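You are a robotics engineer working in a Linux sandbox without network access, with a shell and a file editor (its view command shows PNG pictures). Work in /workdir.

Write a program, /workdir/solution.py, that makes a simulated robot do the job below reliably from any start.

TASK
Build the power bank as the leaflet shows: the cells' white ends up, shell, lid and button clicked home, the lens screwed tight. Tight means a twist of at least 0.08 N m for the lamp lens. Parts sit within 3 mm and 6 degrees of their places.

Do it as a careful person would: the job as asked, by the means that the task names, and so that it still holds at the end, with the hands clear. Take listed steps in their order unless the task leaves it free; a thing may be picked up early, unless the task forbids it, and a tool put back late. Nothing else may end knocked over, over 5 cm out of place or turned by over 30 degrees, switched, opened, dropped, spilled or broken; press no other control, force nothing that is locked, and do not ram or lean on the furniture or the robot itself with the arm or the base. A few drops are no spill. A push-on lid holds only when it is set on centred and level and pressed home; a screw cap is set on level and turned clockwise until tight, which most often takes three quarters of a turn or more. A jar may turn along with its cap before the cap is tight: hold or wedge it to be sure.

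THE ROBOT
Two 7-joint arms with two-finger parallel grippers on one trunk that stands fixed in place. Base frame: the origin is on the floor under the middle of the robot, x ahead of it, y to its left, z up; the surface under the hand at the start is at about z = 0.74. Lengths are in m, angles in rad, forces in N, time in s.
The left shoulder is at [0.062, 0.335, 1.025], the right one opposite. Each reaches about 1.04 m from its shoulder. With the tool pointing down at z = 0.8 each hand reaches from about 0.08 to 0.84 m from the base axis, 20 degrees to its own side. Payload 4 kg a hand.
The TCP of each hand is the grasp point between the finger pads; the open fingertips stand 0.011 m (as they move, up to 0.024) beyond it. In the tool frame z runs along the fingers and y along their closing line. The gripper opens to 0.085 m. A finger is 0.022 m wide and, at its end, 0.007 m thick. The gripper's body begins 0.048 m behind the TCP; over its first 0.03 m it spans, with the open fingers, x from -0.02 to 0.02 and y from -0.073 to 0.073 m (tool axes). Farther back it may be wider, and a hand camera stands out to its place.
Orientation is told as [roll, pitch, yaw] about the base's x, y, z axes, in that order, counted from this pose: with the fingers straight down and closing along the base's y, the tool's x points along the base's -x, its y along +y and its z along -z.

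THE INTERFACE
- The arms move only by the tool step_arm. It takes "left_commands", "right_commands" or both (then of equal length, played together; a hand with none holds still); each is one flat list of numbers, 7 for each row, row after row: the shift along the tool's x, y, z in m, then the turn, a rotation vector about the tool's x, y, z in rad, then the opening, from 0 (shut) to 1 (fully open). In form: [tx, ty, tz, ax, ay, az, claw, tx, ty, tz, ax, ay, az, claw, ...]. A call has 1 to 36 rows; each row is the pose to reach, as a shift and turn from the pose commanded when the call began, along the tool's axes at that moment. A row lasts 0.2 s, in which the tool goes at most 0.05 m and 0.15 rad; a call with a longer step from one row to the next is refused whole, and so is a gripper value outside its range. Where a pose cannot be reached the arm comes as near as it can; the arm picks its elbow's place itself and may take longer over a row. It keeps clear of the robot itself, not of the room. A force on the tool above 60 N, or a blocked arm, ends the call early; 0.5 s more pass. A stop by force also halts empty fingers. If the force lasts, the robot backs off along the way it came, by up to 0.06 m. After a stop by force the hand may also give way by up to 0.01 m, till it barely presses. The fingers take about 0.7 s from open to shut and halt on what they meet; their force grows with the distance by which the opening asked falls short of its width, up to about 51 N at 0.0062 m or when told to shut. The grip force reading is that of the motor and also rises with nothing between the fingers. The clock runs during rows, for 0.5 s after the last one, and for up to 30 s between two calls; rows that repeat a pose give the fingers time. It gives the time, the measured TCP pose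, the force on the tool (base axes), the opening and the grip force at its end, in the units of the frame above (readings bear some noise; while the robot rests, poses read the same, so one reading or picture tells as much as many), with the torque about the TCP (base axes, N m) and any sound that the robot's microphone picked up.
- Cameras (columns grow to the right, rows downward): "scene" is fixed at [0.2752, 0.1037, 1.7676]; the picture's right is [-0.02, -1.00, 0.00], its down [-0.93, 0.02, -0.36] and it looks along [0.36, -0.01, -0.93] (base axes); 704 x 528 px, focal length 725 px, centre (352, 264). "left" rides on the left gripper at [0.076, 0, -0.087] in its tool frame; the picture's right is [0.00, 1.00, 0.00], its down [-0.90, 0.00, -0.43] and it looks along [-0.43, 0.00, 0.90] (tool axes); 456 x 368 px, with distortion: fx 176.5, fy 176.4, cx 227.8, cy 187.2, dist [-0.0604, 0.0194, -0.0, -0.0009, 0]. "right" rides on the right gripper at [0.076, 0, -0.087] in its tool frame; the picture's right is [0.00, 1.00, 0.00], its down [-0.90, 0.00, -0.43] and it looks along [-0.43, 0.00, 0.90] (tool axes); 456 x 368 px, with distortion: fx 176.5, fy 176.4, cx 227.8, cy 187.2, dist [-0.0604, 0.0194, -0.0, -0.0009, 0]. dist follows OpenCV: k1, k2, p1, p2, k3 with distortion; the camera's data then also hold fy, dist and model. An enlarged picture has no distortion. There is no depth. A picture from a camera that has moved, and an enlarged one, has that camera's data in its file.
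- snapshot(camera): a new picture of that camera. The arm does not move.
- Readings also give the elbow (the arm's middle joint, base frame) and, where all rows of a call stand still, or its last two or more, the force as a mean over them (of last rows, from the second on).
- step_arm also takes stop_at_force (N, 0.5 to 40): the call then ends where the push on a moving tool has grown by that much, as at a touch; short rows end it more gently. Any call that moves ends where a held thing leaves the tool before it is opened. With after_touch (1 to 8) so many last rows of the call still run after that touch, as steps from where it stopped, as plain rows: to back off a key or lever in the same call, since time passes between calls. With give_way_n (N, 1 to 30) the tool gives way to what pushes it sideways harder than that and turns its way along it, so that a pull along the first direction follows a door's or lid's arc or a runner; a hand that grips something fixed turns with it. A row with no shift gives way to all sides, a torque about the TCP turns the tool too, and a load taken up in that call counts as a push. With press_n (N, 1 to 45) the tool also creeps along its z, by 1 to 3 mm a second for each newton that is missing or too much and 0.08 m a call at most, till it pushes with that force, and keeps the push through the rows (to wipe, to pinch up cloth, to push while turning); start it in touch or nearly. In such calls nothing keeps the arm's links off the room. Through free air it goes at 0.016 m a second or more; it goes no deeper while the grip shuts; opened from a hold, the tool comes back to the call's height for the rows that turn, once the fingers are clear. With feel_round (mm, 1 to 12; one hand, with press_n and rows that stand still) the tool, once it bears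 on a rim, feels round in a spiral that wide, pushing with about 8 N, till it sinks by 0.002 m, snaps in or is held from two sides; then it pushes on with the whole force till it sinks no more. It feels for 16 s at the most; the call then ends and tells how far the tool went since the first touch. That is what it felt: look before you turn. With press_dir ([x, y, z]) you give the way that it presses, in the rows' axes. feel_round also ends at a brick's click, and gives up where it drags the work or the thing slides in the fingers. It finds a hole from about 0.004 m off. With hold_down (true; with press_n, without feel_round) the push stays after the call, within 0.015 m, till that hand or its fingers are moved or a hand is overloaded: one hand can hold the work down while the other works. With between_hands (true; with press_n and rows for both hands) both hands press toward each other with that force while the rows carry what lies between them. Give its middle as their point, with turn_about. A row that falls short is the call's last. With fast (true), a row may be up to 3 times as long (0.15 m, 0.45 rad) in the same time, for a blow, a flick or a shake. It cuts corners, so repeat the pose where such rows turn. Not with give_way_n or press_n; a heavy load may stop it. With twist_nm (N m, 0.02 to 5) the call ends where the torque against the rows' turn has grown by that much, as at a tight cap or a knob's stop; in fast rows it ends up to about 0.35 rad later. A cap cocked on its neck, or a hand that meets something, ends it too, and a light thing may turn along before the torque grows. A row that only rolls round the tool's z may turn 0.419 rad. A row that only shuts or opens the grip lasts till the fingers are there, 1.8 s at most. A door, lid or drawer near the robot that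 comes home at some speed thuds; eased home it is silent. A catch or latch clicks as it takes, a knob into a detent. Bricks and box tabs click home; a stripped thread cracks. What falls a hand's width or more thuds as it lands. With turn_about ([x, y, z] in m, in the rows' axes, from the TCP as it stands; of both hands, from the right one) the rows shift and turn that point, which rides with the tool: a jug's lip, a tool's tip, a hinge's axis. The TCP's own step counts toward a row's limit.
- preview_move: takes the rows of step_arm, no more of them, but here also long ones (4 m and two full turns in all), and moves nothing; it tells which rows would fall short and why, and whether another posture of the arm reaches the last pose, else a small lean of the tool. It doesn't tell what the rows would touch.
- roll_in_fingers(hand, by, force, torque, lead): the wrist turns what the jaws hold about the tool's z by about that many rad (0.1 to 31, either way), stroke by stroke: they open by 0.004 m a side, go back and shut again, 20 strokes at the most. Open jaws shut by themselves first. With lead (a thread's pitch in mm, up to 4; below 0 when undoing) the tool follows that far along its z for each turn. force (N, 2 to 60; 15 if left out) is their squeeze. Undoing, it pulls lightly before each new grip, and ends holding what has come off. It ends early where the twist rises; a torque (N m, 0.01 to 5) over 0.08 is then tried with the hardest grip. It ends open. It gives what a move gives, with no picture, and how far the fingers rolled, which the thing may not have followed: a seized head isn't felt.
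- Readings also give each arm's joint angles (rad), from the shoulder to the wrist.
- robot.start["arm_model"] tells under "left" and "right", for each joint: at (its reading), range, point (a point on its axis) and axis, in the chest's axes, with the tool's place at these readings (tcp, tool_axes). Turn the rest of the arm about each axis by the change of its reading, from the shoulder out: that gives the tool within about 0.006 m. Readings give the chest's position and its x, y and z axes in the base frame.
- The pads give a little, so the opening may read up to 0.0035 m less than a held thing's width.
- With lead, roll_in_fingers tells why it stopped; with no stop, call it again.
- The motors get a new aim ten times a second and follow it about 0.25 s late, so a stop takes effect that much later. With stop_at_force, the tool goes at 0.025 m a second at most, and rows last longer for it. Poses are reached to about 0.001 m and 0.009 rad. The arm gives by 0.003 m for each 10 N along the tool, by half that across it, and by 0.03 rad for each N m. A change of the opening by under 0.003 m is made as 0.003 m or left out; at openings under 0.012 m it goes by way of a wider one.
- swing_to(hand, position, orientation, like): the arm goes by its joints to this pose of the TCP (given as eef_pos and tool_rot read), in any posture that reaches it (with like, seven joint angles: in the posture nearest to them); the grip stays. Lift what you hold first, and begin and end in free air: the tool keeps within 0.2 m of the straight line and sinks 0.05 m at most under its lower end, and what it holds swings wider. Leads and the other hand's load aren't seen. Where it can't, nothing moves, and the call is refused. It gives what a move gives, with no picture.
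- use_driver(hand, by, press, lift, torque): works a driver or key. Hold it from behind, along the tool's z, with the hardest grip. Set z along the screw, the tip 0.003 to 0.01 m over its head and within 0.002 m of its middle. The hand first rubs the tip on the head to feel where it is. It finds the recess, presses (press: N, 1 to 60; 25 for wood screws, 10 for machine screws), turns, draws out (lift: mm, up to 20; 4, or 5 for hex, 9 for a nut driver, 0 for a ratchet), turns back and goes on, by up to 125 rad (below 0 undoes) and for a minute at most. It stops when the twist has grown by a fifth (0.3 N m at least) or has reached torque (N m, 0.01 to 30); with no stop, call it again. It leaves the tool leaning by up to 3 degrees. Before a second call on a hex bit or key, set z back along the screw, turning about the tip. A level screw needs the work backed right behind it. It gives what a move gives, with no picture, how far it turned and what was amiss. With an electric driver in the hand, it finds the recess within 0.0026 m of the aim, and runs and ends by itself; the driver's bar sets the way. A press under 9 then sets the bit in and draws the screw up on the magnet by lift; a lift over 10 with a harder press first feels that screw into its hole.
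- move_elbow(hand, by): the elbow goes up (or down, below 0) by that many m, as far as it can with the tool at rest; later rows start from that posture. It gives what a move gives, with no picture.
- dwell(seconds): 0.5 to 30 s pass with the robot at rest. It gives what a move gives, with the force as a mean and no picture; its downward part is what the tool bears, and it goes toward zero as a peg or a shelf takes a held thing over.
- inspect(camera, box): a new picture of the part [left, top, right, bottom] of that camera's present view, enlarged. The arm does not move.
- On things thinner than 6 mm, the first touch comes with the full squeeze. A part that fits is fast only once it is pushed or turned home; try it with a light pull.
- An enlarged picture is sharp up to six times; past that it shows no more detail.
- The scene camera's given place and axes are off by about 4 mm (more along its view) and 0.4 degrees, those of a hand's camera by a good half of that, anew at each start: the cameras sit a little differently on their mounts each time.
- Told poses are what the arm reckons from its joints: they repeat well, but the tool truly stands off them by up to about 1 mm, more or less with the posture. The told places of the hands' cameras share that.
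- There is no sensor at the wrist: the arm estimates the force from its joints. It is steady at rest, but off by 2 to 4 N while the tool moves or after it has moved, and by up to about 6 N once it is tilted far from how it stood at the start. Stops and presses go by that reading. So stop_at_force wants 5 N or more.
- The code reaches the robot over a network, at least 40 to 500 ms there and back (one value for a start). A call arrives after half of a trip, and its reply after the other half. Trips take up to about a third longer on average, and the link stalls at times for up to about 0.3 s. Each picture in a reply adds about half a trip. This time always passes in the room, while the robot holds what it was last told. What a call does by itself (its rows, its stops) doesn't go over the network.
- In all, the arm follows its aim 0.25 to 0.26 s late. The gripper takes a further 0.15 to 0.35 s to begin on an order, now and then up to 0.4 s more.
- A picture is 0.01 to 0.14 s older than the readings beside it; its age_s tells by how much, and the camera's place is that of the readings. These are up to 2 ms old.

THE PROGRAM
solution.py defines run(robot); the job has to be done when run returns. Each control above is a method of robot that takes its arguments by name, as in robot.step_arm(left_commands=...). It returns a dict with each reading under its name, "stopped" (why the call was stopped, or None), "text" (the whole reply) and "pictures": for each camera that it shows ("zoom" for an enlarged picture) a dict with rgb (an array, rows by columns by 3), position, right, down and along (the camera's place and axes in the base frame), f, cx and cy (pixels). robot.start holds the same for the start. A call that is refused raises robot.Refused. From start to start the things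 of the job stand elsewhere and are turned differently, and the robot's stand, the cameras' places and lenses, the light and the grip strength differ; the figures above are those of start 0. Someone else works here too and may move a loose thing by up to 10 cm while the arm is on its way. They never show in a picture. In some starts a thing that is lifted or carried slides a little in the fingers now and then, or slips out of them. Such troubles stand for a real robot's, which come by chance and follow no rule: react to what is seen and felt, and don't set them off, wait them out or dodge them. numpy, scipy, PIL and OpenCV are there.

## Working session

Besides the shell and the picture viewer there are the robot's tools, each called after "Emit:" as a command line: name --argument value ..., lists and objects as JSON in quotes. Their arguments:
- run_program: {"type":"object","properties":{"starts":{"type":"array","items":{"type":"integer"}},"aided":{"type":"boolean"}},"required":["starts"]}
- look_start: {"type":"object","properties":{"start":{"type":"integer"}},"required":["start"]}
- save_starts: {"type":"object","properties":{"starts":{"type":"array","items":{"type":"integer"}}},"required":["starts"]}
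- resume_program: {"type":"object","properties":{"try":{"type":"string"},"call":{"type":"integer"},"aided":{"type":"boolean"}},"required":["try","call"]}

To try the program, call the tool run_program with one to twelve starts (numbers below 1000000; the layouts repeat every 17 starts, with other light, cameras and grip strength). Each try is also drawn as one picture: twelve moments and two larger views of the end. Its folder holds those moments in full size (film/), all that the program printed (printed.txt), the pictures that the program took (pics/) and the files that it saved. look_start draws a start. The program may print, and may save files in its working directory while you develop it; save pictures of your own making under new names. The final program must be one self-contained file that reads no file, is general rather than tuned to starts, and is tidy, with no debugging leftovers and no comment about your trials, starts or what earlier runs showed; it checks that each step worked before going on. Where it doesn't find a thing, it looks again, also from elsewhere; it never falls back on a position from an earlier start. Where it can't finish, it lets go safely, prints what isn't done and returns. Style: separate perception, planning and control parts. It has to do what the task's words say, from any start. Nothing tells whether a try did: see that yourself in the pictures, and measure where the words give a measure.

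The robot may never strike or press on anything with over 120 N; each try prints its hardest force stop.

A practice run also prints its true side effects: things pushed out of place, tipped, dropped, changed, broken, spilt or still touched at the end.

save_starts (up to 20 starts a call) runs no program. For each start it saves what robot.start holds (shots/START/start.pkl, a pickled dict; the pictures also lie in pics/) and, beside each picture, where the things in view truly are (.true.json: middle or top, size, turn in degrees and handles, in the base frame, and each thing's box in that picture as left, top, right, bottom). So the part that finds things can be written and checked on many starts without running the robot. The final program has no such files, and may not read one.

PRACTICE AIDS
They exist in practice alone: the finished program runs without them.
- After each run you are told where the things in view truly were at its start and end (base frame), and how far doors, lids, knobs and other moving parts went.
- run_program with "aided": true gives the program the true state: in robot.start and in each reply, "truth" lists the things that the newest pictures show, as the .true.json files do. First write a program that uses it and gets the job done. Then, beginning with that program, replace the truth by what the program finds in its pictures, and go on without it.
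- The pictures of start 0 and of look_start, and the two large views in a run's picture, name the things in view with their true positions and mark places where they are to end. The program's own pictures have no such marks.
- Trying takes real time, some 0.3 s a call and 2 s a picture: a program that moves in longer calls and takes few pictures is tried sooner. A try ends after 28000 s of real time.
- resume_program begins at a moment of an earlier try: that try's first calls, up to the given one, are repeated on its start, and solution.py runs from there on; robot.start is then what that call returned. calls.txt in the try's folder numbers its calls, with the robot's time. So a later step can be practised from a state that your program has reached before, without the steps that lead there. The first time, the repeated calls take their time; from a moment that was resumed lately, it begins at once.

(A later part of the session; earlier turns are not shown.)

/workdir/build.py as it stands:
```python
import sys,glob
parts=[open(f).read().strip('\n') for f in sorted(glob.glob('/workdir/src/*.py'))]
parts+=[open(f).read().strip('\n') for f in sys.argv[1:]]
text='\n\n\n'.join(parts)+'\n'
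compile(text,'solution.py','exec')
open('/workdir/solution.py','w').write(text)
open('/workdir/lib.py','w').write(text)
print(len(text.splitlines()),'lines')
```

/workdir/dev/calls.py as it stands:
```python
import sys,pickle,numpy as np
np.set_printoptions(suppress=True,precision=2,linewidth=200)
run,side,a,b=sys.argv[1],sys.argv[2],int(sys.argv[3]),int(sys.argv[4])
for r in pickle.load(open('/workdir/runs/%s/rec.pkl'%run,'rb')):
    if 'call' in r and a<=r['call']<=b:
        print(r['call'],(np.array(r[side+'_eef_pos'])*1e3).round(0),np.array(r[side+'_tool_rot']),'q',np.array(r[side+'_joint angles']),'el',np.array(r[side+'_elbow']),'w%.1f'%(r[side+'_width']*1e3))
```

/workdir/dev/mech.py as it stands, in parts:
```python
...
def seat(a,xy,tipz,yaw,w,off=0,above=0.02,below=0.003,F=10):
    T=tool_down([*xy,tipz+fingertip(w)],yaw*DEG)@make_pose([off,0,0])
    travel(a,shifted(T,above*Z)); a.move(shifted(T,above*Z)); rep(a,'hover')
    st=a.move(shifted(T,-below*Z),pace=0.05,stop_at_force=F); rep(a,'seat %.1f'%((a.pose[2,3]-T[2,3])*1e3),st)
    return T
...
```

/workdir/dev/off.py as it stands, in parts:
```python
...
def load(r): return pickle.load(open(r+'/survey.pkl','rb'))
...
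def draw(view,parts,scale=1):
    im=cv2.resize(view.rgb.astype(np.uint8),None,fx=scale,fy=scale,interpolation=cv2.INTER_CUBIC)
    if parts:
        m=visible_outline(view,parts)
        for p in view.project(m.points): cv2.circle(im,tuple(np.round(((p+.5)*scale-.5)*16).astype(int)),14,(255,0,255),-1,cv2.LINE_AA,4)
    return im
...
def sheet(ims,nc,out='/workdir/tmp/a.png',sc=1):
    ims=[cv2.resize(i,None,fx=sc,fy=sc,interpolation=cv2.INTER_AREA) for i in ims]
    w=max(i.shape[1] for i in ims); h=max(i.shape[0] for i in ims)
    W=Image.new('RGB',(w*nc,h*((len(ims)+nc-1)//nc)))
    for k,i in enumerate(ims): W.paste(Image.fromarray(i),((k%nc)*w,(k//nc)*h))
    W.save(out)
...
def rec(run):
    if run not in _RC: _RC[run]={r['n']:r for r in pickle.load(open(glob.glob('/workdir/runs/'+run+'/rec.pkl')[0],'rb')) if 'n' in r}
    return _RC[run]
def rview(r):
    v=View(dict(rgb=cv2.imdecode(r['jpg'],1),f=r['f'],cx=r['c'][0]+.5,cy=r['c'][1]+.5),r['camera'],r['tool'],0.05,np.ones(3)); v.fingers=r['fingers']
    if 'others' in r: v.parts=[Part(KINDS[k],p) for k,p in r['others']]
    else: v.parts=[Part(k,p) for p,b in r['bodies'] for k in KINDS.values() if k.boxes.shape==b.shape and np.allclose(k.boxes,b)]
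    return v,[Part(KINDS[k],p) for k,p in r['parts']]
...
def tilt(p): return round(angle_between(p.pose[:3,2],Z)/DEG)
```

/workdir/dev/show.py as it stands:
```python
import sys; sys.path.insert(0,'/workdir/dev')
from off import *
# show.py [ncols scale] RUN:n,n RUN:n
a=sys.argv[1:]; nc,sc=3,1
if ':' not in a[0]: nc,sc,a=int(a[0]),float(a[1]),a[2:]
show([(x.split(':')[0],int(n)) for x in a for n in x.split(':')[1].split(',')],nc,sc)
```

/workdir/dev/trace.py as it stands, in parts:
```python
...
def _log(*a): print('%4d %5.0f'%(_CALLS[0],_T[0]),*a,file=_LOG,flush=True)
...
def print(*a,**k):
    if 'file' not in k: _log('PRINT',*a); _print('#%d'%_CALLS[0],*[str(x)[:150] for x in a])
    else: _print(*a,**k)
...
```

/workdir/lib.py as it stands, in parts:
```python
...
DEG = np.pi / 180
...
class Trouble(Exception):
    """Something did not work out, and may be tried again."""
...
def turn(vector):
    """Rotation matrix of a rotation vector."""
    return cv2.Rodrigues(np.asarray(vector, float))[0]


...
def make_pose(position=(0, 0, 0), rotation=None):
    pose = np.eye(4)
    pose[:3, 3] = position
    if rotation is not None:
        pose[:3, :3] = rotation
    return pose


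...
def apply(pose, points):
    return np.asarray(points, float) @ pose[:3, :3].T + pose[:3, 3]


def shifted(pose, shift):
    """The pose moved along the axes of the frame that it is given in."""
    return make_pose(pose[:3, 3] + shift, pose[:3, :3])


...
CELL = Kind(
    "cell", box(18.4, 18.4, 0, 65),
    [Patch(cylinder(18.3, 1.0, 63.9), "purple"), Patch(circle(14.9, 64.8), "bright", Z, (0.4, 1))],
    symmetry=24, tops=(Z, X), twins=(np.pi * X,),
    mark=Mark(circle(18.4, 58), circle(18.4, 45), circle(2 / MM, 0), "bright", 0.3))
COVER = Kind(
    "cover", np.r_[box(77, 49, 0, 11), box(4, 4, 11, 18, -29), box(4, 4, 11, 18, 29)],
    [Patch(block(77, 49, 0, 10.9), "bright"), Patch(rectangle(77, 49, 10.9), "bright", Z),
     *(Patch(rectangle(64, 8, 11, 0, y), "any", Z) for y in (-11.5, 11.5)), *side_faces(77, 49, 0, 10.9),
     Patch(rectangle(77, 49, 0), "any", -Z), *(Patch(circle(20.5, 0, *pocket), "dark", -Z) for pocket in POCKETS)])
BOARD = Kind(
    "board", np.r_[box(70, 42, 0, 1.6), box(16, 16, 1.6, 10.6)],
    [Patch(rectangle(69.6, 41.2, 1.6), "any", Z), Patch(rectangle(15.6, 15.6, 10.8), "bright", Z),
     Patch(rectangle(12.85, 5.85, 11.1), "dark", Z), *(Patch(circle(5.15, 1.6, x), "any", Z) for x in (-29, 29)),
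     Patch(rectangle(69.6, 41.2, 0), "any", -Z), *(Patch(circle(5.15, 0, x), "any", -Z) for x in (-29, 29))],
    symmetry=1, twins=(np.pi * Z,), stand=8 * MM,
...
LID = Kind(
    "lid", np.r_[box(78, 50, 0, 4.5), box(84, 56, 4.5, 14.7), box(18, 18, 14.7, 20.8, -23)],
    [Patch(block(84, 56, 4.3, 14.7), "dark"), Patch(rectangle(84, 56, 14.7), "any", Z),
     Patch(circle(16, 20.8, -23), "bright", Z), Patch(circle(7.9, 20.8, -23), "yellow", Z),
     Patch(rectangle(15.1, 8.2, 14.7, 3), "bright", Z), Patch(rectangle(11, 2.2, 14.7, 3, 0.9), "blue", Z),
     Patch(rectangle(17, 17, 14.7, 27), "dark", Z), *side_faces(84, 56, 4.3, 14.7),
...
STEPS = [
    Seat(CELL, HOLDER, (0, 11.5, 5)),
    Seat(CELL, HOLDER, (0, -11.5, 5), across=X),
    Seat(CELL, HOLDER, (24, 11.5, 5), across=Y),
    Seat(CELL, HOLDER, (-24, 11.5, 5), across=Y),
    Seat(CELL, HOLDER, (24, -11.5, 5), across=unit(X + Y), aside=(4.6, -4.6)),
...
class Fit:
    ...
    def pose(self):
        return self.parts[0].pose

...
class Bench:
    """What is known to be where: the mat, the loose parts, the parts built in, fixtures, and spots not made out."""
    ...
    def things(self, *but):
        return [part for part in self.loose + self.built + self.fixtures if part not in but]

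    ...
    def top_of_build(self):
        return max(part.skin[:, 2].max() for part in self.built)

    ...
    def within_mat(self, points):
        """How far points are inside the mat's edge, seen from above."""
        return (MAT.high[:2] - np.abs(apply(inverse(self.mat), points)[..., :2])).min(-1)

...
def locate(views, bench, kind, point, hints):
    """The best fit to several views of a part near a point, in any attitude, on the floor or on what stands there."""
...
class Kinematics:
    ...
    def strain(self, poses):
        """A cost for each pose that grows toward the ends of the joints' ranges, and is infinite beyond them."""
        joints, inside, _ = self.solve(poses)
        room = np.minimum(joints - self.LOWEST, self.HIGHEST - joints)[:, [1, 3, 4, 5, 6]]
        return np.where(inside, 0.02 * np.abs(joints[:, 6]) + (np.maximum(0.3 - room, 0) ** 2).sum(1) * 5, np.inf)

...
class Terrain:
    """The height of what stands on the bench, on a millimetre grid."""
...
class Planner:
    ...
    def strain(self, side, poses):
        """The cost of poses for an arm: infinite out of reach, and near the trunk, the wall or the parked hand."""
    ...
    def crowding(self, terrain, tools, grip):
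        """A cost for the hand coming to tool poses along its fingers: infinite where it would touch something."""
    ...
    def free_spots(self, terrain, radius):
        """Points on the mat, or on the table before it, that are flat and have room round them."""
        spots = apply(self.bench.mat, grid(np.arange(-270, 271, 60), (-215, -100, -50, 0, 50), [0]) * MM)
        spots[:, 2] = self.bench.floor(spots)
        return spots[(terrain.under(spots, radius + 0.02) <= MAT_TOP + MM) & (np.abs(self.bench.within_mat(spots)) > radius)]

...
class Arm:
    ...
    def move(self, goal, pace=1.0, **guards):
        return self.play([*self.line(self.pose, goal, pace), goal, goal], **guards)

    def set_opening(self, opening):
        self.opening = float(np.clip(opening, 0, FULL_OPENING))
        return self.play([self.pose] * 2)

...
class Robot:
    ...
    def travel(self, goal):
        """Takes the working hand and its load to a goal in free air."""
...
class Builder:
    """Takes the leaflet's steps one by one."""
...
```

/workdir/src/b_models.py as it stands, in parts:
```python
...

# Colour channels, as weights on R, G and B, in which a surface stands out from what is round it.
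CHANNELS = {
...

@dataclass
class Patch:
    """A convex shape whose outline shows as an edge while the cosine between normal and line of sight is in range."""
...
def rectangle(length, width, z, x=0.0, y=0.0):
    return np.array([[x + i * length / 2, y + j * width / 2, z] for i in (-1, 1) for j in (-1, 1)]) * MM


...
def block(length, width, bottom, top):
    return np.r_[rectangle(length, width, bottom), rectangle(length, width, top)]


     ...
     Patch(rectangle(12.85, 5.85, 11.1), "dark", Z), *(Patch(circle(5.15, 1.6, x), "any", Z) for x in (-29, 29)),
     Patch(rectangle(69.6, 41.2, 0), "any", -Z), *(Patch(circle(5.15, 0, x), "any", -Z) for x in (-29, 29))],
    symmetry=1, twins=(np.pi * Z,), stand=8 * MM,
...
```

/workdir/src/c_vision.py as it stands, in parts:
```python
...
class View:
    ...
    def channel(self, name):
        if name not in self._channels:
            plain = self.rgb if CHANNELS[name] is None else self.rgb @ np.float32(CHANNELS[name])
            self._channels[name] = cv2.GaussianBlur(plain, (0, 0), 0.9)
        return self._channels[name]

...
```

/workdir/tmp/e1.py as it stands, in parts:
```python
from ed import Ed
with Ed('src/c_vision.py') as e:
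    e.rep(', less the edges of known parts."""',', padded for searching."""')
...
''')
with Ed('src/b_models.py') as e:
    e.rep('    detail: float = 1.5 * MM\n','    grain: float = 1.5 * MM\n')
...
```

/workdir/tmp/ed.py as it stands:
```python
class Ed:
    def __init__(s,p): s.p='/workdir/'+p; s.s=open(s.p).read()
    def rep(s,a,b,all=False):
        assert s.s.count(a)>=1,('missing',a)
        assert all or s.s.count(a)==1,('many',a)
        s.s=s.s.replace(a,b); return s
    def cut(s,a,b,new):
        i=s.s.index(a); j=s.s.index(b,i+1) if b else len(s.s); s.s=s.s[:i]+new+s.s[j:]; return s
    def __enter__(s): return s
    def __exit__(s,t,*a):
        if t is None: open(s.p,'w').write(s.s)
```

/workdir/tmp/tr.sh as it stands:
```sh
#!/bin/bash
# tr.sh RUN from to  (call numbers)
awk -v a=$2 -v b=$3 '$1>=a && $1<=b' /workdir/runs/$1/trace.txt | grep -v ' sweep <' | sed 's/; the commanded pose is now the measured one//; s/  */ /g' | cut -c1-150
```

View /workdir/tmp/a.png

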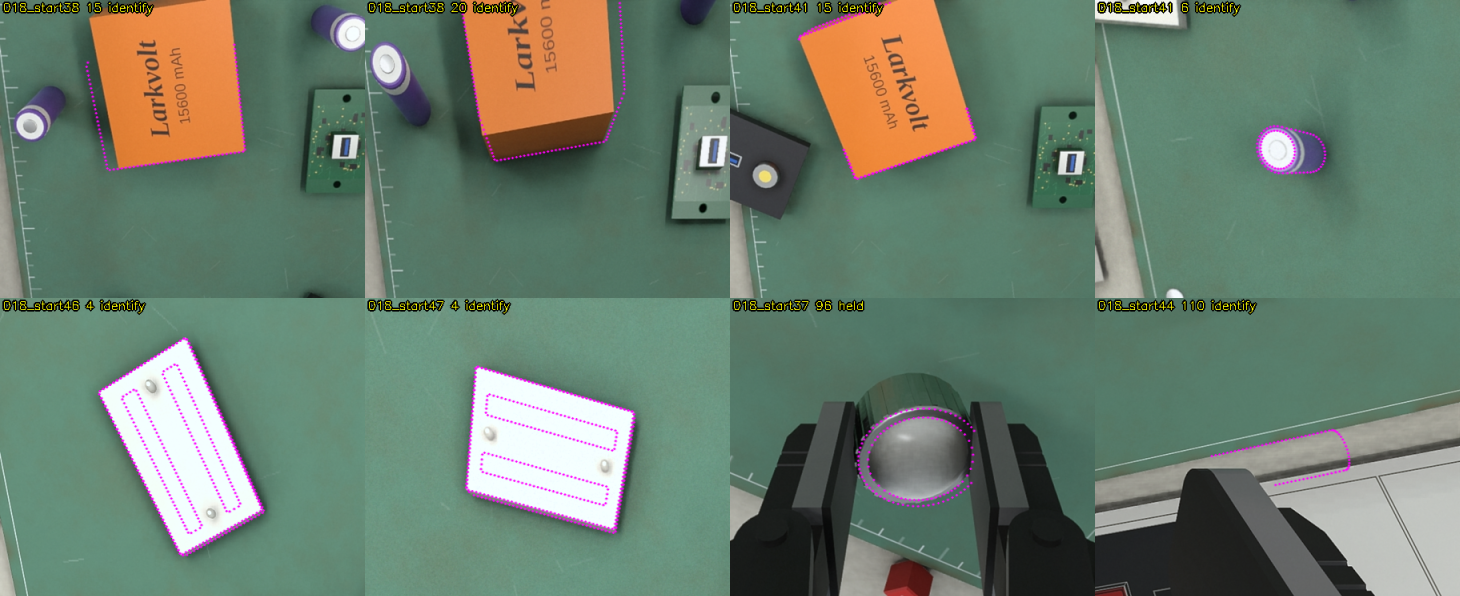

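```bash
cd /workdir && cat > tmp/t_loc0.py <<'E'
import sys; sys.path.insert(0,'/workdir/dev')
from off import *
ims=[]
for run,ns,kind,off in (('017_start10',(21,22,23),COVER,0),('017_start10',(26,27,28),LID,0),('017_start13',(22,23,24),COVER,0),('016_start5',(83,90,91),BOARD,1)):
    rs=[rec(run)[n] for n in ns]; views=[rview(r)[0] for r in rs]
    if off:
        for v in views: v.parts=[p for p in rview(rs[0])[1] if p.kind is not BOARD]
    t=[t for r in rs for t in r['truth'] if kind.name in t['name']]
    t=t[-1] if not off else dict(centre=[.595,.187,.778],tilt=58)
    b=Bench(rs[0]['mat']); t0=time.time()
    f=locate(views,b,kind,np.array(t['centre'])+[.015,-.012,0],[]); p=f.parts[0]
    print(run,kind.name,'s%.2f e%.0f'%(f.support,f.extent),(p.middle-t['centre'])*1e3,tilt(p),t['tilt'],'%.0fs'%(time.time()-t0))
    ims+=[draw(v,[p]) for v in views]
sheet(ims,6,sc=.62)
E
python3 tmp/t_loc0.py
```

```text
017_start10 cover s0.68 e370 [ 1.28 -0.16  1.18] 180 180 11s
017_start10 lid s0.74 e213 [ 0.03 -0.42  0.11] 179 180 34s
017_start13 cover s0.72 e220 [-0.47 -0.67  0.69] 90 90 11s
016_start5 board s0.00 e0 [ 36.17 -46.21  19.  ] 70 58 26s
```

View /workdir/tmp/a.png

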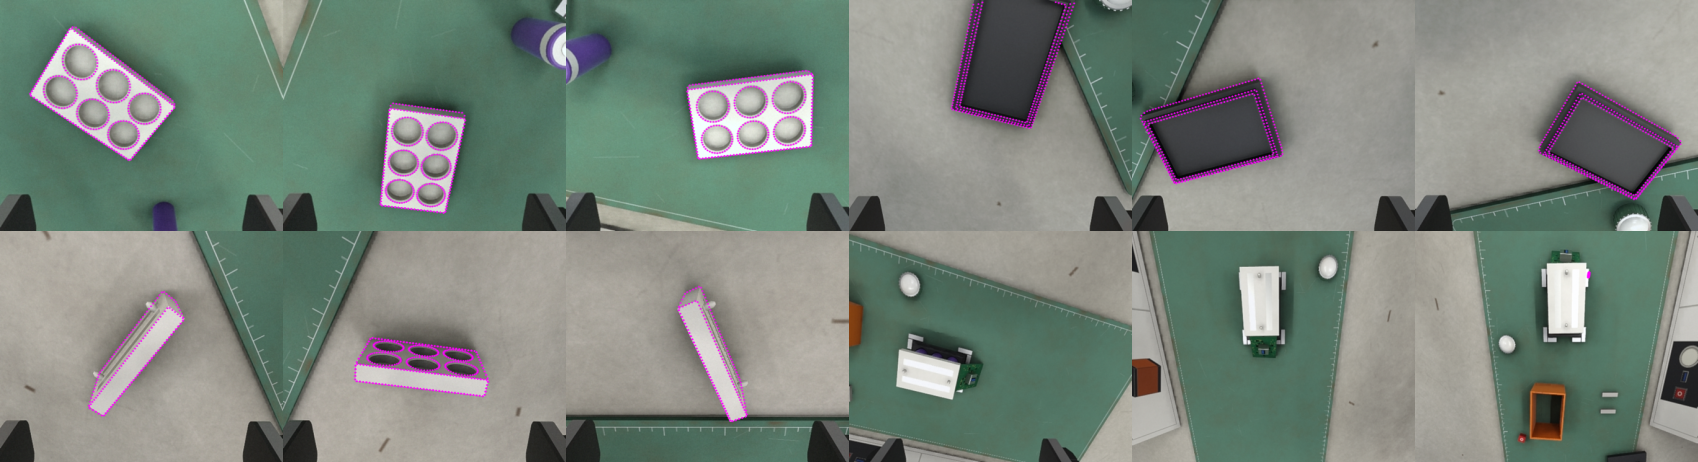

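```bash
cd /workdir && cat > tmp/e3.py <<'E'
from ed import Ed
with Ed('src/b_models.py') as e:
    e.cut('# Colour channels','@dataclass','''def weighted(*weights):
    return lambda rgb: rgb @ np.float32(weights)


# Colour channels in which a surface stands out from what is round it. "any" takes every change of colour for an edge.
CHANNELS = {
    "bright": weighted(0.3, 0.4, 0.3), "dark": weighted(-0.3, -0.4, -0.3), "purple": weighted(0.3, -1.0, 0.7),
    "warm": weighted(0.7, -0.5, -0.2), "blue": weighted(-0.4, -0.3, 0.7), "yellow": weighted(0.35, 0.35, -0.7),
    "green": lambda rgb: 80 * np.log((rgb[..., 1] + 4) / (rgb[..., 0] + 4)).clip(0.42, 0.9), "any": lambda rgb: rgb,
}


''')
    e.rep('''     Patch(rectangle(69.6, 41.2, 0), "any", -Z),''','''     *[Patch(block(70, 42, 0, 1.6), "green", exact=False)] * 2,
     Patch(rectangle(69.6, 41.2, 0), "any", -Z),''')
with Ed('src/c_vision.py') as e:
    e.rep('''            plain = self.rgb if CHANNELS[name] is None else self.rgb @ np.float32(CHANNELS[name])
            self._channels[name] = cv2.GaussianBlur(plain, (0, 0), 0.9)''','''            self._channels[name] = cv2.GaussianBlur(CHANNELS[name](self.rgb), (0, 0), 0.9)''')
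E
cd tmp && python3 e3.py && cd .. && python3 build.py && sed -i "s/^for run,ns,kind,off in (\(.*\),('016/for run,ns,kind,off in (('016/; s/BOARD,1)):/BOARD,1),):/; s/sheet(ims,6,sc=.62)/sheet(ims,3)/" tmp/t_loc0.py && python3 tmp/t_loc0.py
```

```text
1861 lines
016_start5 board s0.80 e74 [-1.46  0.25  2.39] 56 58 38s
```

```bash
cd /workdir && cat > dev/drop.py <<'E'
# ---- dev: throws parts on purpose, to practise the recovery
_DROPPED=[]; _RNG=[]
_put_in=Builder.put_in
def put_in(self,leg,seat):
    R=self.robot; arm=R.arm; load=R.load
    if not _RNG: _RNG.append(np.random.default_rng(int(abs(arm.mount[0,3])*1e9)%100000))
    rng=_RNG[0]; k=STEPS.index(seat) if False else len(self.bench.built)
    if k in _DROPPED or (seat.kind is CELL and k not in (3,6)): return _put_in(self,leg,seat)
    _DROPPED.append(k); H=self.bench.built[0].pose
    for _ in range(200):
        mode=rng.random()<0.5
        tool=leg.goal@leg.grip.tool
        tool=make_pose(rotation=turn(rng.uniform(-.7,.7)*Z)@tool[:3,:3])
        if mode:
            a=rng.uniform(0,2*np.pi); d=np.array([np.cos(a),np.sin(a)]); d=d/np.abs(d/[.040,.026]).max()+d*rng.uniform(-.006,.015)
            at=apply(H,[*d,0]); at[2]=self.bench.top_of_build()+rng.uniform(.015,.03)
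        else:
            tool=tool@make_pose(rotation=turn(rng.choice([-1,1])*rng.uniform(35,58)*DEG*Y))
            T=Terrain(self.bench,self.bench.things()); sp=self.planner.free_spots(T,.05); sp=sp[self.bench.within_mat(sp)>0]
            if not len(sp): continue
            at=sp[rng.integers(len(sp))]+rng.uniform(.04,.10)*Z
        held=tool@load.pose; mid=apply(held,load.kind.middle); low=apply(held,load.kind.skin)[:,2].min()
        tool=shifted(tool,at-np.r_[mid[:2],low])
        if np.isfinite(self.planner.strain(arm.side,tool)[0]) and np.isfinite(self.planner.crowding(Terrain(self.bench,self.bench.things()),tool[None],leg.grip)[0]): break
    else: return _put_in(self,leg,seat)
    R.travel(tool); o=arm.opening; arm.set_opening(leg.grip.width+.014); arm.move(arm.pose@make_pose(-.03*Z)); arm.set_opening(o)
    _log('DROP',seat.kind.name,'edge' if mode else 'tilt',at*1e3); raise Trouble('thrown')
Builder.put_in=put_in
E
python3 build.py dev/trace.py dev/drop.py
```

```text
1975 lines
```

Emit:
run_program --starts '[48,49,50]' --aided true

```text
start 48: the program ran to its end; ended at 2000 s after 925 calls; force stops 0; side effects: none; picture: runs/019_start48/film.png
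truly, at the start (base frame, m): lithium cell middle [0.552, -0.006, 0.778], turned -75.0 degrees; lithium cell middle [0.527, 0.423, 0.778], turned 75.0 degrees; lithium cell middle [0.592, 0.279, 0.778], turned 23.0 degrees; lithium cell middle [0.769, 0.194, 0.778], turned -159.0 degrees; lithium cell middle [0.71, 0.212, 0.778], turned 3.0 degrees; lithium cell middle [0.683, 0.447, 0.778], turned 127.0 degrees; contact cover middle [0.702, 0.301, 0.755], turned 154.0 degrees; charging board middle [0.735, -0.03, 0.759], turned -90.0 degrees; power bank shell middle [0.645, 0.009, 0.774], turned 40.0 degrees; power bank lid middle [0.653, -0.203, 0.756], turned -170.0 degrees; power button middle [0.511, -0.176, 0.753], turned 51.0 degrees; lamp lens middle [0.781, -0.152, 0.755], turned 78.0 degrees; cell holder middle [0.645, 0.13, 0.756], turned -90.0 degrees; green work mat middle [0.66, 0.13, 0.747], turned -90.0 degrees
truly, at the end (base frame, m): lithium cell middle [0.634, 0.13, 0.783], turned -44.0 degrees; lithium cell middle [0.657, 0.106, 0.783], turned -119.0 degrees; lithium cell middle [0.657, 0.131, 0.783], turned 7.0 degrees; lithium cell middle [0.634, 0.106, 0.783], turned -70.0 degrees; lithium cell middle [0.657, 0.154, 0.783], turned -68.0 degrees; lithium cell middle [0.634, 0.155, 0.783], turned -78.0 degrees; contact cover middle [0.646, 0.13, 0.818], turned -90.0 degrees; charging board middle [0.696, 0.091, 0.754], turned -75.0 degrees; power bank shell middle [0.61, 0.4, 0.774], turned -157.0 degrees; power bank lid middle [0.653, -0.203, 0.756], turned -170.0 degrees; power button middle [0.511, -0.176, 0.753], turned 51.0 degrees; lamp lens middle [0.561, 0.039, 0.755], turned 93.0 degrees; white plug middle [0.427, 0.719, 0.751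], turned -90.0 degrees; mini computer middle [0.542, 0.747, 0.774], turned -90.0 degrees; white lead middle [0.334, 0.765, 0.749]
#98 cell: thrown
#168 cell: the fingers did not get hold of the cell
#254 cell: thrown
#356 cover: thrown
#444 board: no board is to be seen
#496 board: no board is to be seen
#578 board: thrown
#923 Stopped: the board could not be built in. Not done: board, shell, lid, lens, button.
calls 925 sim 2000 cpu 256 elbow-wall 0.15

start 49: the program ran to its end; ended at 1896 s after 764 calls; force stops 0; side effects: none; picture: runs/019_start49/film.png
truly, at the start (base frame, m): lithium cell middle [0.537, 0.335, 0.778], turned 72.0 degrees; lithium cell middle [0.49, 0.164, 0.778], turned -136.0 degrees; lithium cell middle [0.491, 0.093, 0.778], turned 50.0 degrees; lithium cell middle [0.686, -0.029, 0.778], turned -48.0 degrees; lithium cell middle [0.638, 0.101, 0.778], turned -133.0 degrees; lithium cell middle [0.738, 0.278, 0.778], turned 12.0 degrees; contact cover middle [0.677, 0.245, 0.755], turned 76.0 degrees; charging board middle [0.685, -0.13, 0.759], turned -90.0 degrees; power bank shell middle [0.576, -0.147, 0.774], turned -140.0 degrees; power bank lid middle [0.697, -0.309, 0.755], turned 154.0 degrees; power button middle [0.469, -0.193, 0.753], turned -161.0 degrees; lamp lens middle [0.584, -0.266, 0.755], turned -24.0 degrees; cell holder middle [0.595, 0.03, 0.756], turned -90.0 degrees; green work mat middle [0.61, 0.03, 0.747], turned -90.0 degrees; power bank leaflet middle [0.89, -0.02, 0.873], turned -90.0 degrees
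truly, at the end (base frame, m): lithium cell middle [0.607, 0.054, 0.783], turned -18.0 degrees; lithium cell middle [0.607, 0.03, 0.783], turned -151.0 degrees; lithium cell middle [0.584, 0.006, 0.783], turned 51.0 degrees; lithium cell middle [0.584, 0.054, 0.783], turned -120.0 degrees; lithium cell middle [0.607, 0.006, 0.783], turned 163.0 degrees; lithium cell middle [0.585, 0.031, 0.783], turned 12.0 degrees; contact cover middle [0.595, 0.03, 0.818], turned -90.0 degrees; charging board middle [0.644, 0.018, 0.752], turned -86.0 degrees; power bank shell middle [0.576, -0.147, 0.774], turned -140.0 degrees; power bank lid middle [0.697, -0.309, 0.755], turned 154.0 degrees; power button middle [0.469, -0.193, 0.753], turned -161.0 degrees; lamp lens middle [0.584, -0.266, 0.755], turned -24.0 degrees; mini computer middle [0.492, 0.647, 0.774], turned -90.0 degrees; white plug middle [0.377, 0.619, 0.751], turned -90.0 degrees; white plug middle [0.377, 0.711, 0.751], turned -90.0 degrees; white lead middle [0.283, 0.665, 0.749]
#97 cell: thrown
#256 cell: stopped in row 8 (right hand): the arm was blocked (upper arm on something outside); the commanded pose is now the measured one
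#289 cover: thrown
#343 board: thrown
#410 board: the fingers did not get hold of the board
#498 board: the fingers did not get hold of the board
#542 board: the fingers did not get hold of the board
#586 board: the fingers did not get hold of the board
#630 board: the fingers did not get hold of the board
#761 Stopped: the board could not be built in. Not done: board, shell, lid, lens, button.
calls 764 sim 1896 cpu 666 elbow-wall 0.05

start 50: the program ran to its end; ended at 2076 s after 801 calls; force stops 0; side effects: none; picture: runs/019_start50/film.png
truly, at the start (base frame, m): lithium cell middle [0.532, 0.084, 0.778], turned -149.0 degrees; lithium cell middle [0.515, 0.357, 0.778], turned -28.0 degrees; lithium cell middle [0.503, 0.302, 0.778], turned -84.0 degrees; lithium cell middle [0.676, 0.027, 0.778], turned -48.0 degrees; lithium cell middle [0.717, 0.076, 0.778], turned 125.0 degrees; lithium cell middle [0.715, 0.264, 0.778], turned -146.0 degrees; contact cover middle [0.654, 0.246, 0.755], turned -109.0 degrees; charging board middle [0.685, -0.13, 0.759], turned -90.0 degrees; power bank shell middle [0.582, -0.126, 0.774], turned -67.0 degrees; power bank lid middle [0.693, -0.278, 0.756], turned 42.0 degrees; power button middle [0.475, -0.257, 0.753], turned 164.0 degrees; lamp lens middle [0.502, -0.098, 0.755], turned 29.0 degrees; cell holder middle [0.595, 0.03, 0.756], turned -90.0 degrees; green work mat middle [0.61, 0.03, 0.747], turned -90.0 degrees
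truly, at the end (base frame, m): lithium cell middle [0.607, 0.006, 0.783], turned 150.0 degrees; lithium cell middle [0.584, 0.054, 0.783], turned -26.0 degrees; lithium cell middle [0.584, 0.006, 0.783], turned -38.0 degrees; lithium cell middle [0.607, 0.03, 0.783], turned -49.0 degrees; lithium cell middle [0.607, 0.054, 0.783], turned 36.0 degrees; lithium cell middle [0.584, 0.03, 0.783], turned -148.0 degrees; contact cover middle [0.595, 0.03, 0.818], turned -90.0 degrees; charging board middle [0.645, -0.071, 0.751], turned 114.0 degrees; power bank shell middle [0.586, -0.14, 0.774], turned -78.0 degrees; power bank lid middle [0.693, -0.278, 0.756], turned 42.0 degrees; power button middle [0.475, -0.257, 0.753], turned 164.0 degrees; lamp lens middle [0.502, -0.098, 0.755], turned 29.0 degrees; mini computer middle [0.492, 0.647, 0.774], turned -90.0 degrees; white plug middle [0.377, 0.619, 0.751], turned -90.0 degrees; white lead middle [0.283, 0.665, 0.749]
#91 cell: thrown
#236 cell: something has come to where it was to be set down
#298 cell: thrown
#376 cover: the fingers did not get hold of the cover
#409 cover: thrown
#499 board: thrown
#798 Stopped: the board could not be built in. Not done: board, shell, lid, lens, button.
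calls 801 sim 2076 cpu 712 elbow-wall 0.23
```

```bash
cd /workdir && cat > tmp/ev.sh <<'E'
#!/bin/bash
# ev.sh RUN from to : main events
awk -v a=${2:-0} -v b=${3:-9999} '$1>=a && $1<=b' /workdir/runs/$1/trace.txt | grep -E "LOCATE|DROP|PRINT|LEG|INSTALLED|checked|reply|swing" | sed 's/; the commanded pose is now the measured one//; s/  */ /g; s/\.[0-9]\([] ]\)/\1/g' | cut -c1-135
E
chmod +x tmp/ev.sh; tmp/ev.sh 019_start48 90 700
```

```text
 98 176 DROP cell edge [605. 124 834]
 98 176 PRINT cell: thrown
 114 210 LOCATE cell <39> <40> <41> 2s
 125 236 LOCATE cell <42> <43> <44> cell [605 125 778] t0 s0.90 e76 err[ 0 -0 0] tilt 0 3s
 125 236 LEG cell [605 125 778] t0 left w18 0>0 seat c0 0.4s
 128 246 checked cell [605 125 778] t0 err[ 0 -0 0] tilt 0 
 143 279 INSTALLED cell
 143 279 LEG cell [710 212 778] t0 left w18 0>0 [709 219 778] c2 10.1s
 160 320 LEG cell [709 219 778] t0 left w18 0>0 seat c0 0.7s
 168 334 reply step_arm stopped in row 5 (left hand): the held thing left the tool []
 168 334 PRINT cell: the fingers did not get hold of the cell
 185 369 LOCATE cell <58> <59> <60> cell [709 219 778] t0 s0.97 e80 err[-0 0 0] tilt 0 3s
 185 369 LEG cell [709 219 778] t0 left w18 0>0 seat c0 0.7s
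 188 379 checked cell [709 219 778] t0 err[-0 0 0] tilt 0 
 203 411 INSTALLED cell
 203 411 LEG cell [769. 194 778] t0 left w18 15>15 [709 219 778] c2 7.7s
 220 451 LEG cell [709 219 778] t0 left w18 0>0 seat c0 0.4s
 238 488 INSTALLED cell
 241 496 LEG cell [683. 447 778] t0 left w18 0>0 seat c0 0.3s
 254 525 DROP cell edge [676. 131 832]
 254 525 PRINT cell: thrown
 273 562 LOCATE cell <82> <83> <84> cell [714 133 755] t90 s0.95 e57 err[ 0 -0 0] tilt 90 4s
 273 562 LEG cell [506 369 755] t90 left w18 45>45 [559 339 778] c2 5.6s
 276 578 checked cell [506 369 755] t90 err[-150 215 -27] tilt 0 GONE
 290 607 LOCATE cell <87> <88> <89> cell [502 348 765] t132 s0.26 e55 err[-154 194 -17] tilt 0 2s
 290 607 LEG cell [714 133 755] t90 left w18 9>0 [609 279 755] c5 3.1s
 293 618 checked cell [714 133 755] t91 err[ 0 -0 0] tilt 90 
 307 646 LEG cell [609 279 755] t90 left w18 45>45 [609 279 778] c2 2.2s
 325 684 LEG cell [609 279 778] t0 left w18 0>0 seat c0 0.5s
 343 722 INSTALLED cell
 343 722 LEG cover [702 301 756] t0 left w49 0>0 seat c0 0.4s
 356 748 DROP cover tilt [659 339 806]
 356 748 PRINT cover: thrown
 376 789 LOCATE cover <109> <110> <111> cover [657 372 755] t0 s0.97 e228 err[-0 0 0] tilt 0 13s
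 376 789 LEG cover [657 372 755] t0 left w49 0>0 seat c0 0.4s
 380 812 checked cover [657 372. 755] t0 err[-0 -0. 0] tilt 0 
 396 842 INSTALLED cover
 444 929 PRINT board: no board is to be seen
 496 1023 PRINT board: no board is to be seen
 544 1106 LEG board [735 -29 759] t0 right w16 30>30 [559 279 751] c2 1.3s
 563 1149 LEG board [559 279 751] t0 left w16 0>0 seat c0 0.2s
 578 1183 DROP board edge [671. 106 843]
 578 1183 PRINT board: thrown
 597 1223 LOCATE board <174> <175> <176> board [643 129 826] t163 s0.50 e100 err[-52 38 72] tilt 164 49s
 600 1259 checked board [643 129 826] t163 err[-52 38 72] tilt 164 GONE
 616 1290 LOCATE board <181> <182> <183> board [696 90 753] t164 s0.88 e93 err[ 0 -0 -0] tilt 164 45s
 619 1325 checked board [695 91. 753] t164 err[-0 -0. -0] tilt 164 
 623 1336 checked board [696. 91 754] t164 err[0. 0 0] tilt 164 
 626 1341 checked board [695 91 754] t164 err[-0 0 0] tilt 164 
 630 1352 checked board [695 90 754] t164 err[-0 -0 0] tilt 164 
 630 1352 LEG shell [645 8 774] t90 right w74 0>0 [609 -80 774. ] c0 1.7s
 654 1404 checked board [695 90 754] t164 err[-0 -0 0] tilt 164 
 658 1415 checked board [696 91 754] t164 err[0 0 0] tilt 164 
 661 1420 checked board [695 92. 755. ] t164 err[-0 1. 1. ] tilt 164 
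 665 1431 checked board [695 90 754] t164 err[-0 -0 0] tilt 164 
 665 1431 LEG shell [609 -80 774. ] t90 left w74 15>15 [709 279 774. ] c0 1.5s
 686 1475 checked board [695 90 754] t164 err[-0 -0 0] tilt 164 
 690 1486 checked board [696 91 754] t164 err[0 0 0] tilt 164 
 693 1491 checked board [695 91 755] t164 err[-0 0 1] tilt 164 
 697 1502 checked board [695 90 754] t164 err[-0 -0 0] tilt 164 
 697 1502 LEG shell [709 279 774. ] t90 left w74 0>0 [609 399 774. ] c0 1.6s
```

```bash
cd /workdir && tmp/ev.sh 019_start49 90 460 | grep -v checked; echo; tmp/ev.sh 019_start50 85 600 | grep -v checked
```

```text
 97 149 DROP cell tilt [560 178 810]
 97 149 PRINT cell: thrown
 121 190 LOCATE cell <42> <43> <44> cell [638 101 778] t0 s0.95 e80 err[0 0 0] tilt 0 4s
 121 190 LEG cell [638 101 778] t0 left w18 0>0 seat c0 0.3s
 139 227 INSTALLED cell
 142 232 LEG cell [537 335 778] t0 left w18 0>0 seat c0 0.3s
 160 268 INSTALLED cell
 163 272 LEG cell [491 93 778] t0 right w18 0>0 seat c0 0.4s
 184 312 INSTALLED cell
 197 339 LOCATE cell <62> <63> <64> cell [536 209. 755] t91 s0.89 e59 err[1 0. 0] tilt 90 1s
 197 339 LEG cell [536 209. 755] t89 left w18 3>0 [510 178 755] c4 2.5s
 214 370 LEG cell [510 178 755] t90 right w18 45>45 [510 178 778] c2 2.6s
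 220 383 LEG cell [511 181 755. ] t90 right w18 45>45 [510 178 778] c2 2.9s
 238 418 LEG cell [510 178 778] t0 left w18 0>0 seat c0 0.3s
 249 441 reply step_arm stopped in row 8 (right hand): the arm was blocked (upper arm on something outside) []
 256 455 PRINT cell: stopped in row 8 (right hand): the arm was blocked (upper arm on something outside)
 258 459 LEG cell [510 178 778] t0 left w18 0>0 seat c0 0.4s
 276 490 INSTALLED cell
 276 490 LEG cover [677 246. 756] t0 left w49 0>0 seat c0 0.3s
 289 517 DROP cover tilt [610 238 834]
 289 517 PRINT cover: thrown
 308 549 LOCATE cover <88> <89> <90> cover [626 205 755] t0 s0.93 e228 err[0 0 0] tilt 0 12s
 308 549 LEG cover [626 205 755] t0 left w49 0>0 seat c0 0.2s
 326 589 INSTALLED cover
 326 589 LEG board [ 686 -128 760] t0 right w16 0>0 seat c0 0.2s
 330 600 swing right [ 0 0 -0. 1 0. 1 1]
 343 621 DROP board edge [628 20 842]
 343 621 PRINT board: thrown
 358 647 LOCATE board <99> <100> <101> board [578. 40. 788] t126 s0.69 e53 err[-66. 22. 36] tilt 174 38s
 383 730 LOCATE board <105> <106> <107> board [597 30 821] t149 s0.56 e84 err[-46 12 69] tilt 174 42s
 400 797 LEG board [645 18 758] t6 left w16 6>0 [660 178 751] c3 0.6s
 410 820 PRINT board: the fingers did not get hold of the board
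 427 852 LOCATE board <115> <116> <117> board [572 19 773] t118 s0.62 e52 err[-71 1 21] tilt 174 44s
 446 921 LOCATE board <120> <121> <122> board [578 24 790] t126 s0.71 e49 err[-65 6 38] tilt 174 43s

 91 153 DROP cell edge [594 -11. 843]
 91 153 PRINT cell: thrown
 110 189 LOCATE cell <37> <38> <39> cell [549 -49 755] t90 s0.92 e57 err[0 1 0] tilt 90 3s
 110 189 LEG cell [532 85 778] t0 left w18 0>0 [511 61. 778] c2 7.5s
 127 229 LEG cell [511 61. 778] t0 left w18 0>0 seat c0 1.3s
 145 264 INSTALLED cell
 145 264 LEG cell [717 77 778] t0 left w18 15>15 [661 121 778] c2 6.4s
 162 300 LEG cell [661 121 778] t0 left w18 0>0 seat c0 0.6s
 180 335 INSTALLED cell
 180 335 LEG cell [503 303 778] t0 left w18 0>0 [510 301. 778] c2 2.4s
 197 367 LEG cell [510 301. 778] t0 left w18 0>0 seat c0 0.9s
 215 401 INSTALLED cell
 215 401 LEG lens [504. -95 755] t0 right w28 0>0 [ 563. -238 755] c0 1.5s
 236 445 PRINT cell: something has come to where it was to be set down
 238 448 LEG cell [549 -49 755] t90 left w18 8>0 [560 181 755] c5 3.0s
 245 462 LEG cell [549 -49 754] t89 left w18 7>0 [560 181 755] c5 2.9s
 263 499 LEG cell [560 181 755] t90 left w18 45>45 [560 181 778] c2 2.4s
 267 506 LEG cell [556 181. 754] t90 left w18 45>45 [560 181 778] c2 2.3s
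 285 542 LEG cell [560 181 778] t0 left w18 0>0 seat c0 0.5s
 298 567 DROP cell edge [622 19 844]
 298 567 PRINT cell: thrown
 316 602 LOCATE cell <88> <89> <90> cell [660. 21 756. ] t90 s0.96 e57 err[0. 1 1. ] tilt 90 3s
 316 602 LEG cell [660. 21 756. ] t90 left w18 2>0 [560 181 755] c5 2.3s
 333 639 LEG cell [560 181 755] t90 left w18 45>45 [560 181 778] c2 2.8s
 351 675 LEG cell [560 181 778] t0 left w18 0>0 seat c0 0.4s
 369 711 INSTALLED cell
 369 711 LEG cover [654 248. 755] t0 left w49 0>0 seat c0 0.4s
 376 726 PRINT cover: the fingers did not get hold of the cover
 394 761 LOCATE cover <108> <109> <110> cover [683 291 756] t0 s0.89 e228 err[0 0 1] tilt 0 12s
 394 761 LEG cover [683 291 756] t0 left w49 0>0 seat c0 0.4s
 409 807 DROP cover edge [566 79 833]
 409 807 PRINT cover: thrown
 427 840 LOCATE cover <117> <118> <119> cover [533 91. 755] t164 s0.68 e326 err[-0 1. 0] tilt 163 18s
 427 840 LEG cover [533 91. 755] t164 right w77 59>47 [560 181 771] c4 0.8s
 466 940 LOCATE cover <128> <129> <130> cover [540 182 756. ] t0 s0.97 e229 err[-0 1 1. ] tilt 0 11s
 466 940 LEG cover [540 182 756. ] t0 left w49 0>0 seat c0 0.4s
 484 981 INSTALLED cover
 484 981 LEG board [ 685 -128 759] t1 right w16 1>0 seat c0 0.4s
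 499 1011 DROP board edge [616 -19 844]
 499 1011 PRINT board: thrown
 515 1039 LOCATE board <140> <141> <142> board [580 20 778] t123 s0.65 e33 err[-64 91 27] tilt 180 38s
 535 1107 LOCATE board <146> <147> <148> board [594 31 825] t164 s0.54 e100 err[-50 102 74] tilt 180 47s
 560 1195 LOCATE board <152> <153> <154> board [593 29 826] t163 s0.51 e100 err[-51 100 75] tilt 180 46s
 582 1275 LOCATE board <158> <159> <160> board [598 30 820] t142 s0.61 e70 err[-46 101 69] tilt 180 39s
```

```bash
cd /workdir && tmp/tr.sh 019_start50 500 506; grep "sweep" runs/019_start50/trace.txt | awk '$1>499 && $1<510'; tmp/tr.sh 019_start49 344 402 | grep -v LOCATE; grep "sweep" runs/019_start49/trace.txt | awk '$1>343 && $1<352';  tmp/tr.sh 019_start48 578 588; grep "sweep" runs/019_start48/trace.txt | awk '$1>578 && $1<588 || $1>398 && $1<408'; grep -E "identify.*cell \[50[0-9]" runs/019_start48/trace.txt; python3 dev/calls.py 019_start49 right 213 250 | awk 'NR%3==0 || NR>33'
```

```text
 505 1020 identify <139> lens [ 752.6 -136.2 756.2] t7 s0.42 err[250.6 -38.2 1.2] tilt 0
 504  1020   sweep <138>
 365 694 identify <102> board [567.8 -1.7 750.7] t0 s0.52 err[-76.2 -19.7 -1.3] tilt 174
 365 694 checked board [567.8 -1.7 750.7] t0 err[-76.2 -19.7 -1.3] tilt 174 doubt 
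 369 703 identify <103> board [583.1 12.7 750.7] t0 s0.47 err[-60.9 -5.3 -1.3] tilt 174
 369 703 checked board [567.8 -1.7 750.7] t0 err[-76.2 -19.7 -1.3] tilt 174 doubt GONE
 369 703 examined board [567.8 -1.7 750.7] t0 False
 386 766 identify <108> board [642.8 16.6 758.7] t0 s1.00 err[-1.2 -1.4 6.7] tilt 174
 390 776 identify <109> board [645.5 18.1 759.6] t0 s0.49 err[1.5 0.1 7.6] tilt 174
 390 776 checked board [645.5 18.3 760.1] t6 err[1.5 0.3 8.1] tilt 174 doubt 
 393 780 identify <110> board [645.9 15.4 755.6] t6 s0.57 err[ 1.9 -2.6 3.6] tilt 174
 393 780 checked board [645.9 15.4 755.6] t6 err[ 1.9 -2.6 3.6] tilt 174 doubt 
 400 797 identify <111> board [645.2 18.4 758.5] t6 s0.59 err[1.2 0.4 6.5] tilt 174
 400 797 checked board [645.2 18.4 758.5] t6 err[1.2 0.4 6.5] tilt 174 doubt 
 400 797 examined board [645.2 18.4 758.5] t6 False
 400 797 LEG board [645.2 18.4 758.5] t6 left w16 6>0 [660.1 178.2 751.3] c3.3 0.6s
 348   631   sweep <98>
 578 1183 DROP board edge [671. 106.4 843.7]
 578 1183 PRINT board: thrown
 585 1198 identify <172> cell [814.3 168.3 755.2] t90 s0.39 2
 586 1198 identify <173> cell [814.3 231.7 755.2] t90 s0.38 2
 399   848   sweep <117>
 403   854   sweep <119>
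 406   860   sweep <120>
 584  1198   sweep <171>
  47    75   identify <23> cell [506.4 287.1 755.2] t90 s0.40 3
  48    75   identify <24> cell [506.2 369.7 755.2] t90 s0.87 err[-20.8 -53.3 -22.8] tilt 0
  53    83   identify <27> cell [506.2 286.8 755.2] t90 s0.41 err[-85.8   7.8 -22.8] tilt 0
215 [ 460. -381. 1030.] [-0.   -0.01 -1.57] q [-0.2   0.25 -0.09  1.62  0.03  1.27  1.67] el [ 0.16 -0.36  1.43] w26.4
218 [447. 205. 811.] [-0.01 -0.78 -0.39] q [ 1.21  1.15 -0.17  1.    0.99  1.31  1.03] el [0.2  0.03 1.2 ] w30.4
225 [450. 207. 807.] [-0.01 -0.78 -0.39] q [ 1.21  1.16 -0.17  0.98  0.98  1.31  1.04] el [0.2  0.03 1.19] w30.4
228 [483. 193. 791.] [ 0.01 -0.78 -0.4 ] q [ 1.16  1.18 -0.15  1.01  1.    1.24  1.04] el [0.22 0.02 1.19] w18.0
231 [495. 186. 868.] [-0.01  0.79  2.62] q [ 1.31  1.13  0.33  0.85  0.5   1.31 -1.83] el [0.16 0.04 1.2 ] w18.0
236 [496. 186. 808.] [0.01 0.79 2.63] q [ 1.31  1.22  0.34  0.85  0.49  1.25 -1.89] el [0.17 0.05 1.17] w18.0
239 [ 459. -379. 1034.] [ 0.01 -0.01 -1.56] q [-0.97  0.61 -1.42  1.6   0.61  1.46  1.09] el [ 0.18 -0.53  1.37] w30.8
242 [ 459. -382. 1033.] [ 0.   -0.01 -1.57] q [-0.97  0.61 -1.41  1.59  0.61  1.46  1.09] el [ 0.18 -0.53  1.37] w30.8
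247 [ 459. -382. 1033.] [ 0.   -0.01 -1.57] q [-0.97  0.61 -1.41  1.59  0.61  1.46  1.09] el [ 0.18 -0.53  1.37] w30.8
250 [ 460. -382. 1034.] [ 0.01 -0.02 -1.57] q [-0.97  0.6  -1.41  1.6   0.62  1.46  1.08] el [ 0.18 -0.53  1.37] w30.8
```

```bash
cd /workdir && sed -n 236,256p runs/019_start49/calls.txt | tr '\n' ';'; python3 dev/calls.py 019_start49 right 237 239;  python3 dev/calls.py 019_start49 right 247 257; python3 dev/calls.py 019_start49 left 247 252; python3 dev/show.py 4 0.85 019_start50:138,140 019_start49:98,108,111 019_start48:171,181,174,119,24
```

```text
236 414.4 s step_arm;237 415.8 s step_arm;238 417.8 s step_arm;239 423.0 s step_arm;240 424.3 s step_arm;241 428.5 s step_arm;242 429.9 s step_arm;243 430.1 s inspect;244 430.4 s inspect;245 432.0 s step_arm;246 435.4 s step_arm;247 437.2 s step_arm;248 438.8 s step_arm;249 441.3 s step_arm;250 443.4 s step_arm;251 445.5 s step_arm;252 447.3 s step_arm;253 450.5 s step_arm;254 451.9 s step_arm;255 453.4 s step_arm;256 455.4 s step_arm;237 [496. 186. 808.] [0.01 0.79 2.63] q [ 1.31  1.22  0.34  0.85  0.49  1.25 -1.89] el [0.17 0.05 1.17] w30.8
238 [462. 206. 846.] [0.01 0.79 2.62] q [ 1.36  1.19  0.33  0.79  0.48  1.36 -1.87] el [0.15 0.05 1.18] w30.8
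239 [ 459. -379. 1034.] [ 0.01 -0.01 -1.56] q [-0.97  0.61 -1.42  1.6   0.61  1.46  1.09] el [ 0.18 -0.53  1.37] w30.8
247 [ 459. -382. 1033.] [ 0.   -0.01 -1.57] q [-0.97  0.61 -1.41  1.59  0.61  1.46  1.09] el [ 0.18 -0.53  1.37] w30.8
248 [ 459. -382. 1033.] [ 0.   -0.01 -1.57] q [-0.97  0.61 -1.41  1.59  0.61  1.46  1.09] el [ 0.18 -0.53  1.37] w30.8
249 [ 459. -382. 1034.] [ 0.01 -0.02 -1.57] q [-0.97  0.6  -1.41  1.6   0.62  1.46  1.08] el [ 0.18 -0.53  1.37] w30.8
250 [ 460. -382. 1034.] [ 0.01 -0.02 -1.57] q [-0.97  0.6  -1.41  1.6   0.62  1.46  1.08] el [ 0.18 -0.53  1.37] w30.8
251 [ 460. -382. 1034.] [ 0.01 -0.02 -1.57] q [-0.97  0.6  -1.41  1.6   0.62  1.46  1.08] el [ 0.18 -0.53  1.37] w30.8
252 [ 460. -382. 1034.] [ 0.01 -0.02 -1.57] q [-0.97  0.6  -1.41  1.6   0.62  1.46  1.08] el [ 0.18 -0.53  1.37] w30.8
253 [ 460. -382. 1034.] [ 0.01 -0.02 -1.57] q [-0.97  0.6  -1.41  1.6   0.62  1.46  1.08] el [ 0.18 -0.53  1.37] w30.8
254 [ 460. -382. 1034.] [ 0.01 -0.02 -1.57] q [-0.97  0.6  -1.41  1.6   0.62  1.46  1.08] el [ 0.18 -0.53  1.37] w30.8
255 [ 460. -382. 1034.] [ 0.01 -0.02 -1.57] q [-0.97  0.6  -1.41  1.6   0.62  1.46  1.08] el [ 0.18 -0.53  1.37] w30.8
256 [ 460. -382. 1034.] [ 0.01 -0.02 -1.57] q [-0.97  0.6  -1.41  1.6   0.62  1.46  1.08] el [ 0.18 -0.53  1.37] w30.8
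257 [ 460. -382. 1034.] [ 0.01 -0.02 -1.57] q [-0.97  0.6  -1.41  1.6   0.62  1.46  1.08] el [ 0.18 -0.53  1.37] w30.8
247 [504. 180. 823.] [0.01 0.   2.88] q [ 0.36  0.65  0.05  1.74 -0.05  0.76 -0.01] el [0.3  0.25 1.36] w18.4
248 [505. 180. 843.] [0.01 0.   2.88] q [ 0.36  0.61  0.06  1.72 -0.05  0.81 -0.01] el [0.29 0.25 1.37] w18.4
249 [517. 213. 901.] [0.08 0.32 2.72] q [ 0.05  0.39 -0.12  1.96 -0.23  0.52  0.46] el [0.22 0.33 1.41] w18.4
250 [505. 179. 900.] [0.   0.   2.88] q [ 0.37  0.53  0.07  1.65 -0.04  0.96 -0.02] el [0.26 0.26 1.39] w18.4
251 [505. 180. 884.] [ 0.   -0.    2.88] q [ 0.37  0.55  0.07  1.67 -0.05  0.92 -0.02] el [0.27 0.26 1.38] w18.4
252 [504. 180. 844.] [-0.01  0.    2.88] q [ 0.37  0.61  0.07  1.72 -0.04  0.81 -0.02] el [0.29 0.25 1.37] w18.4
```

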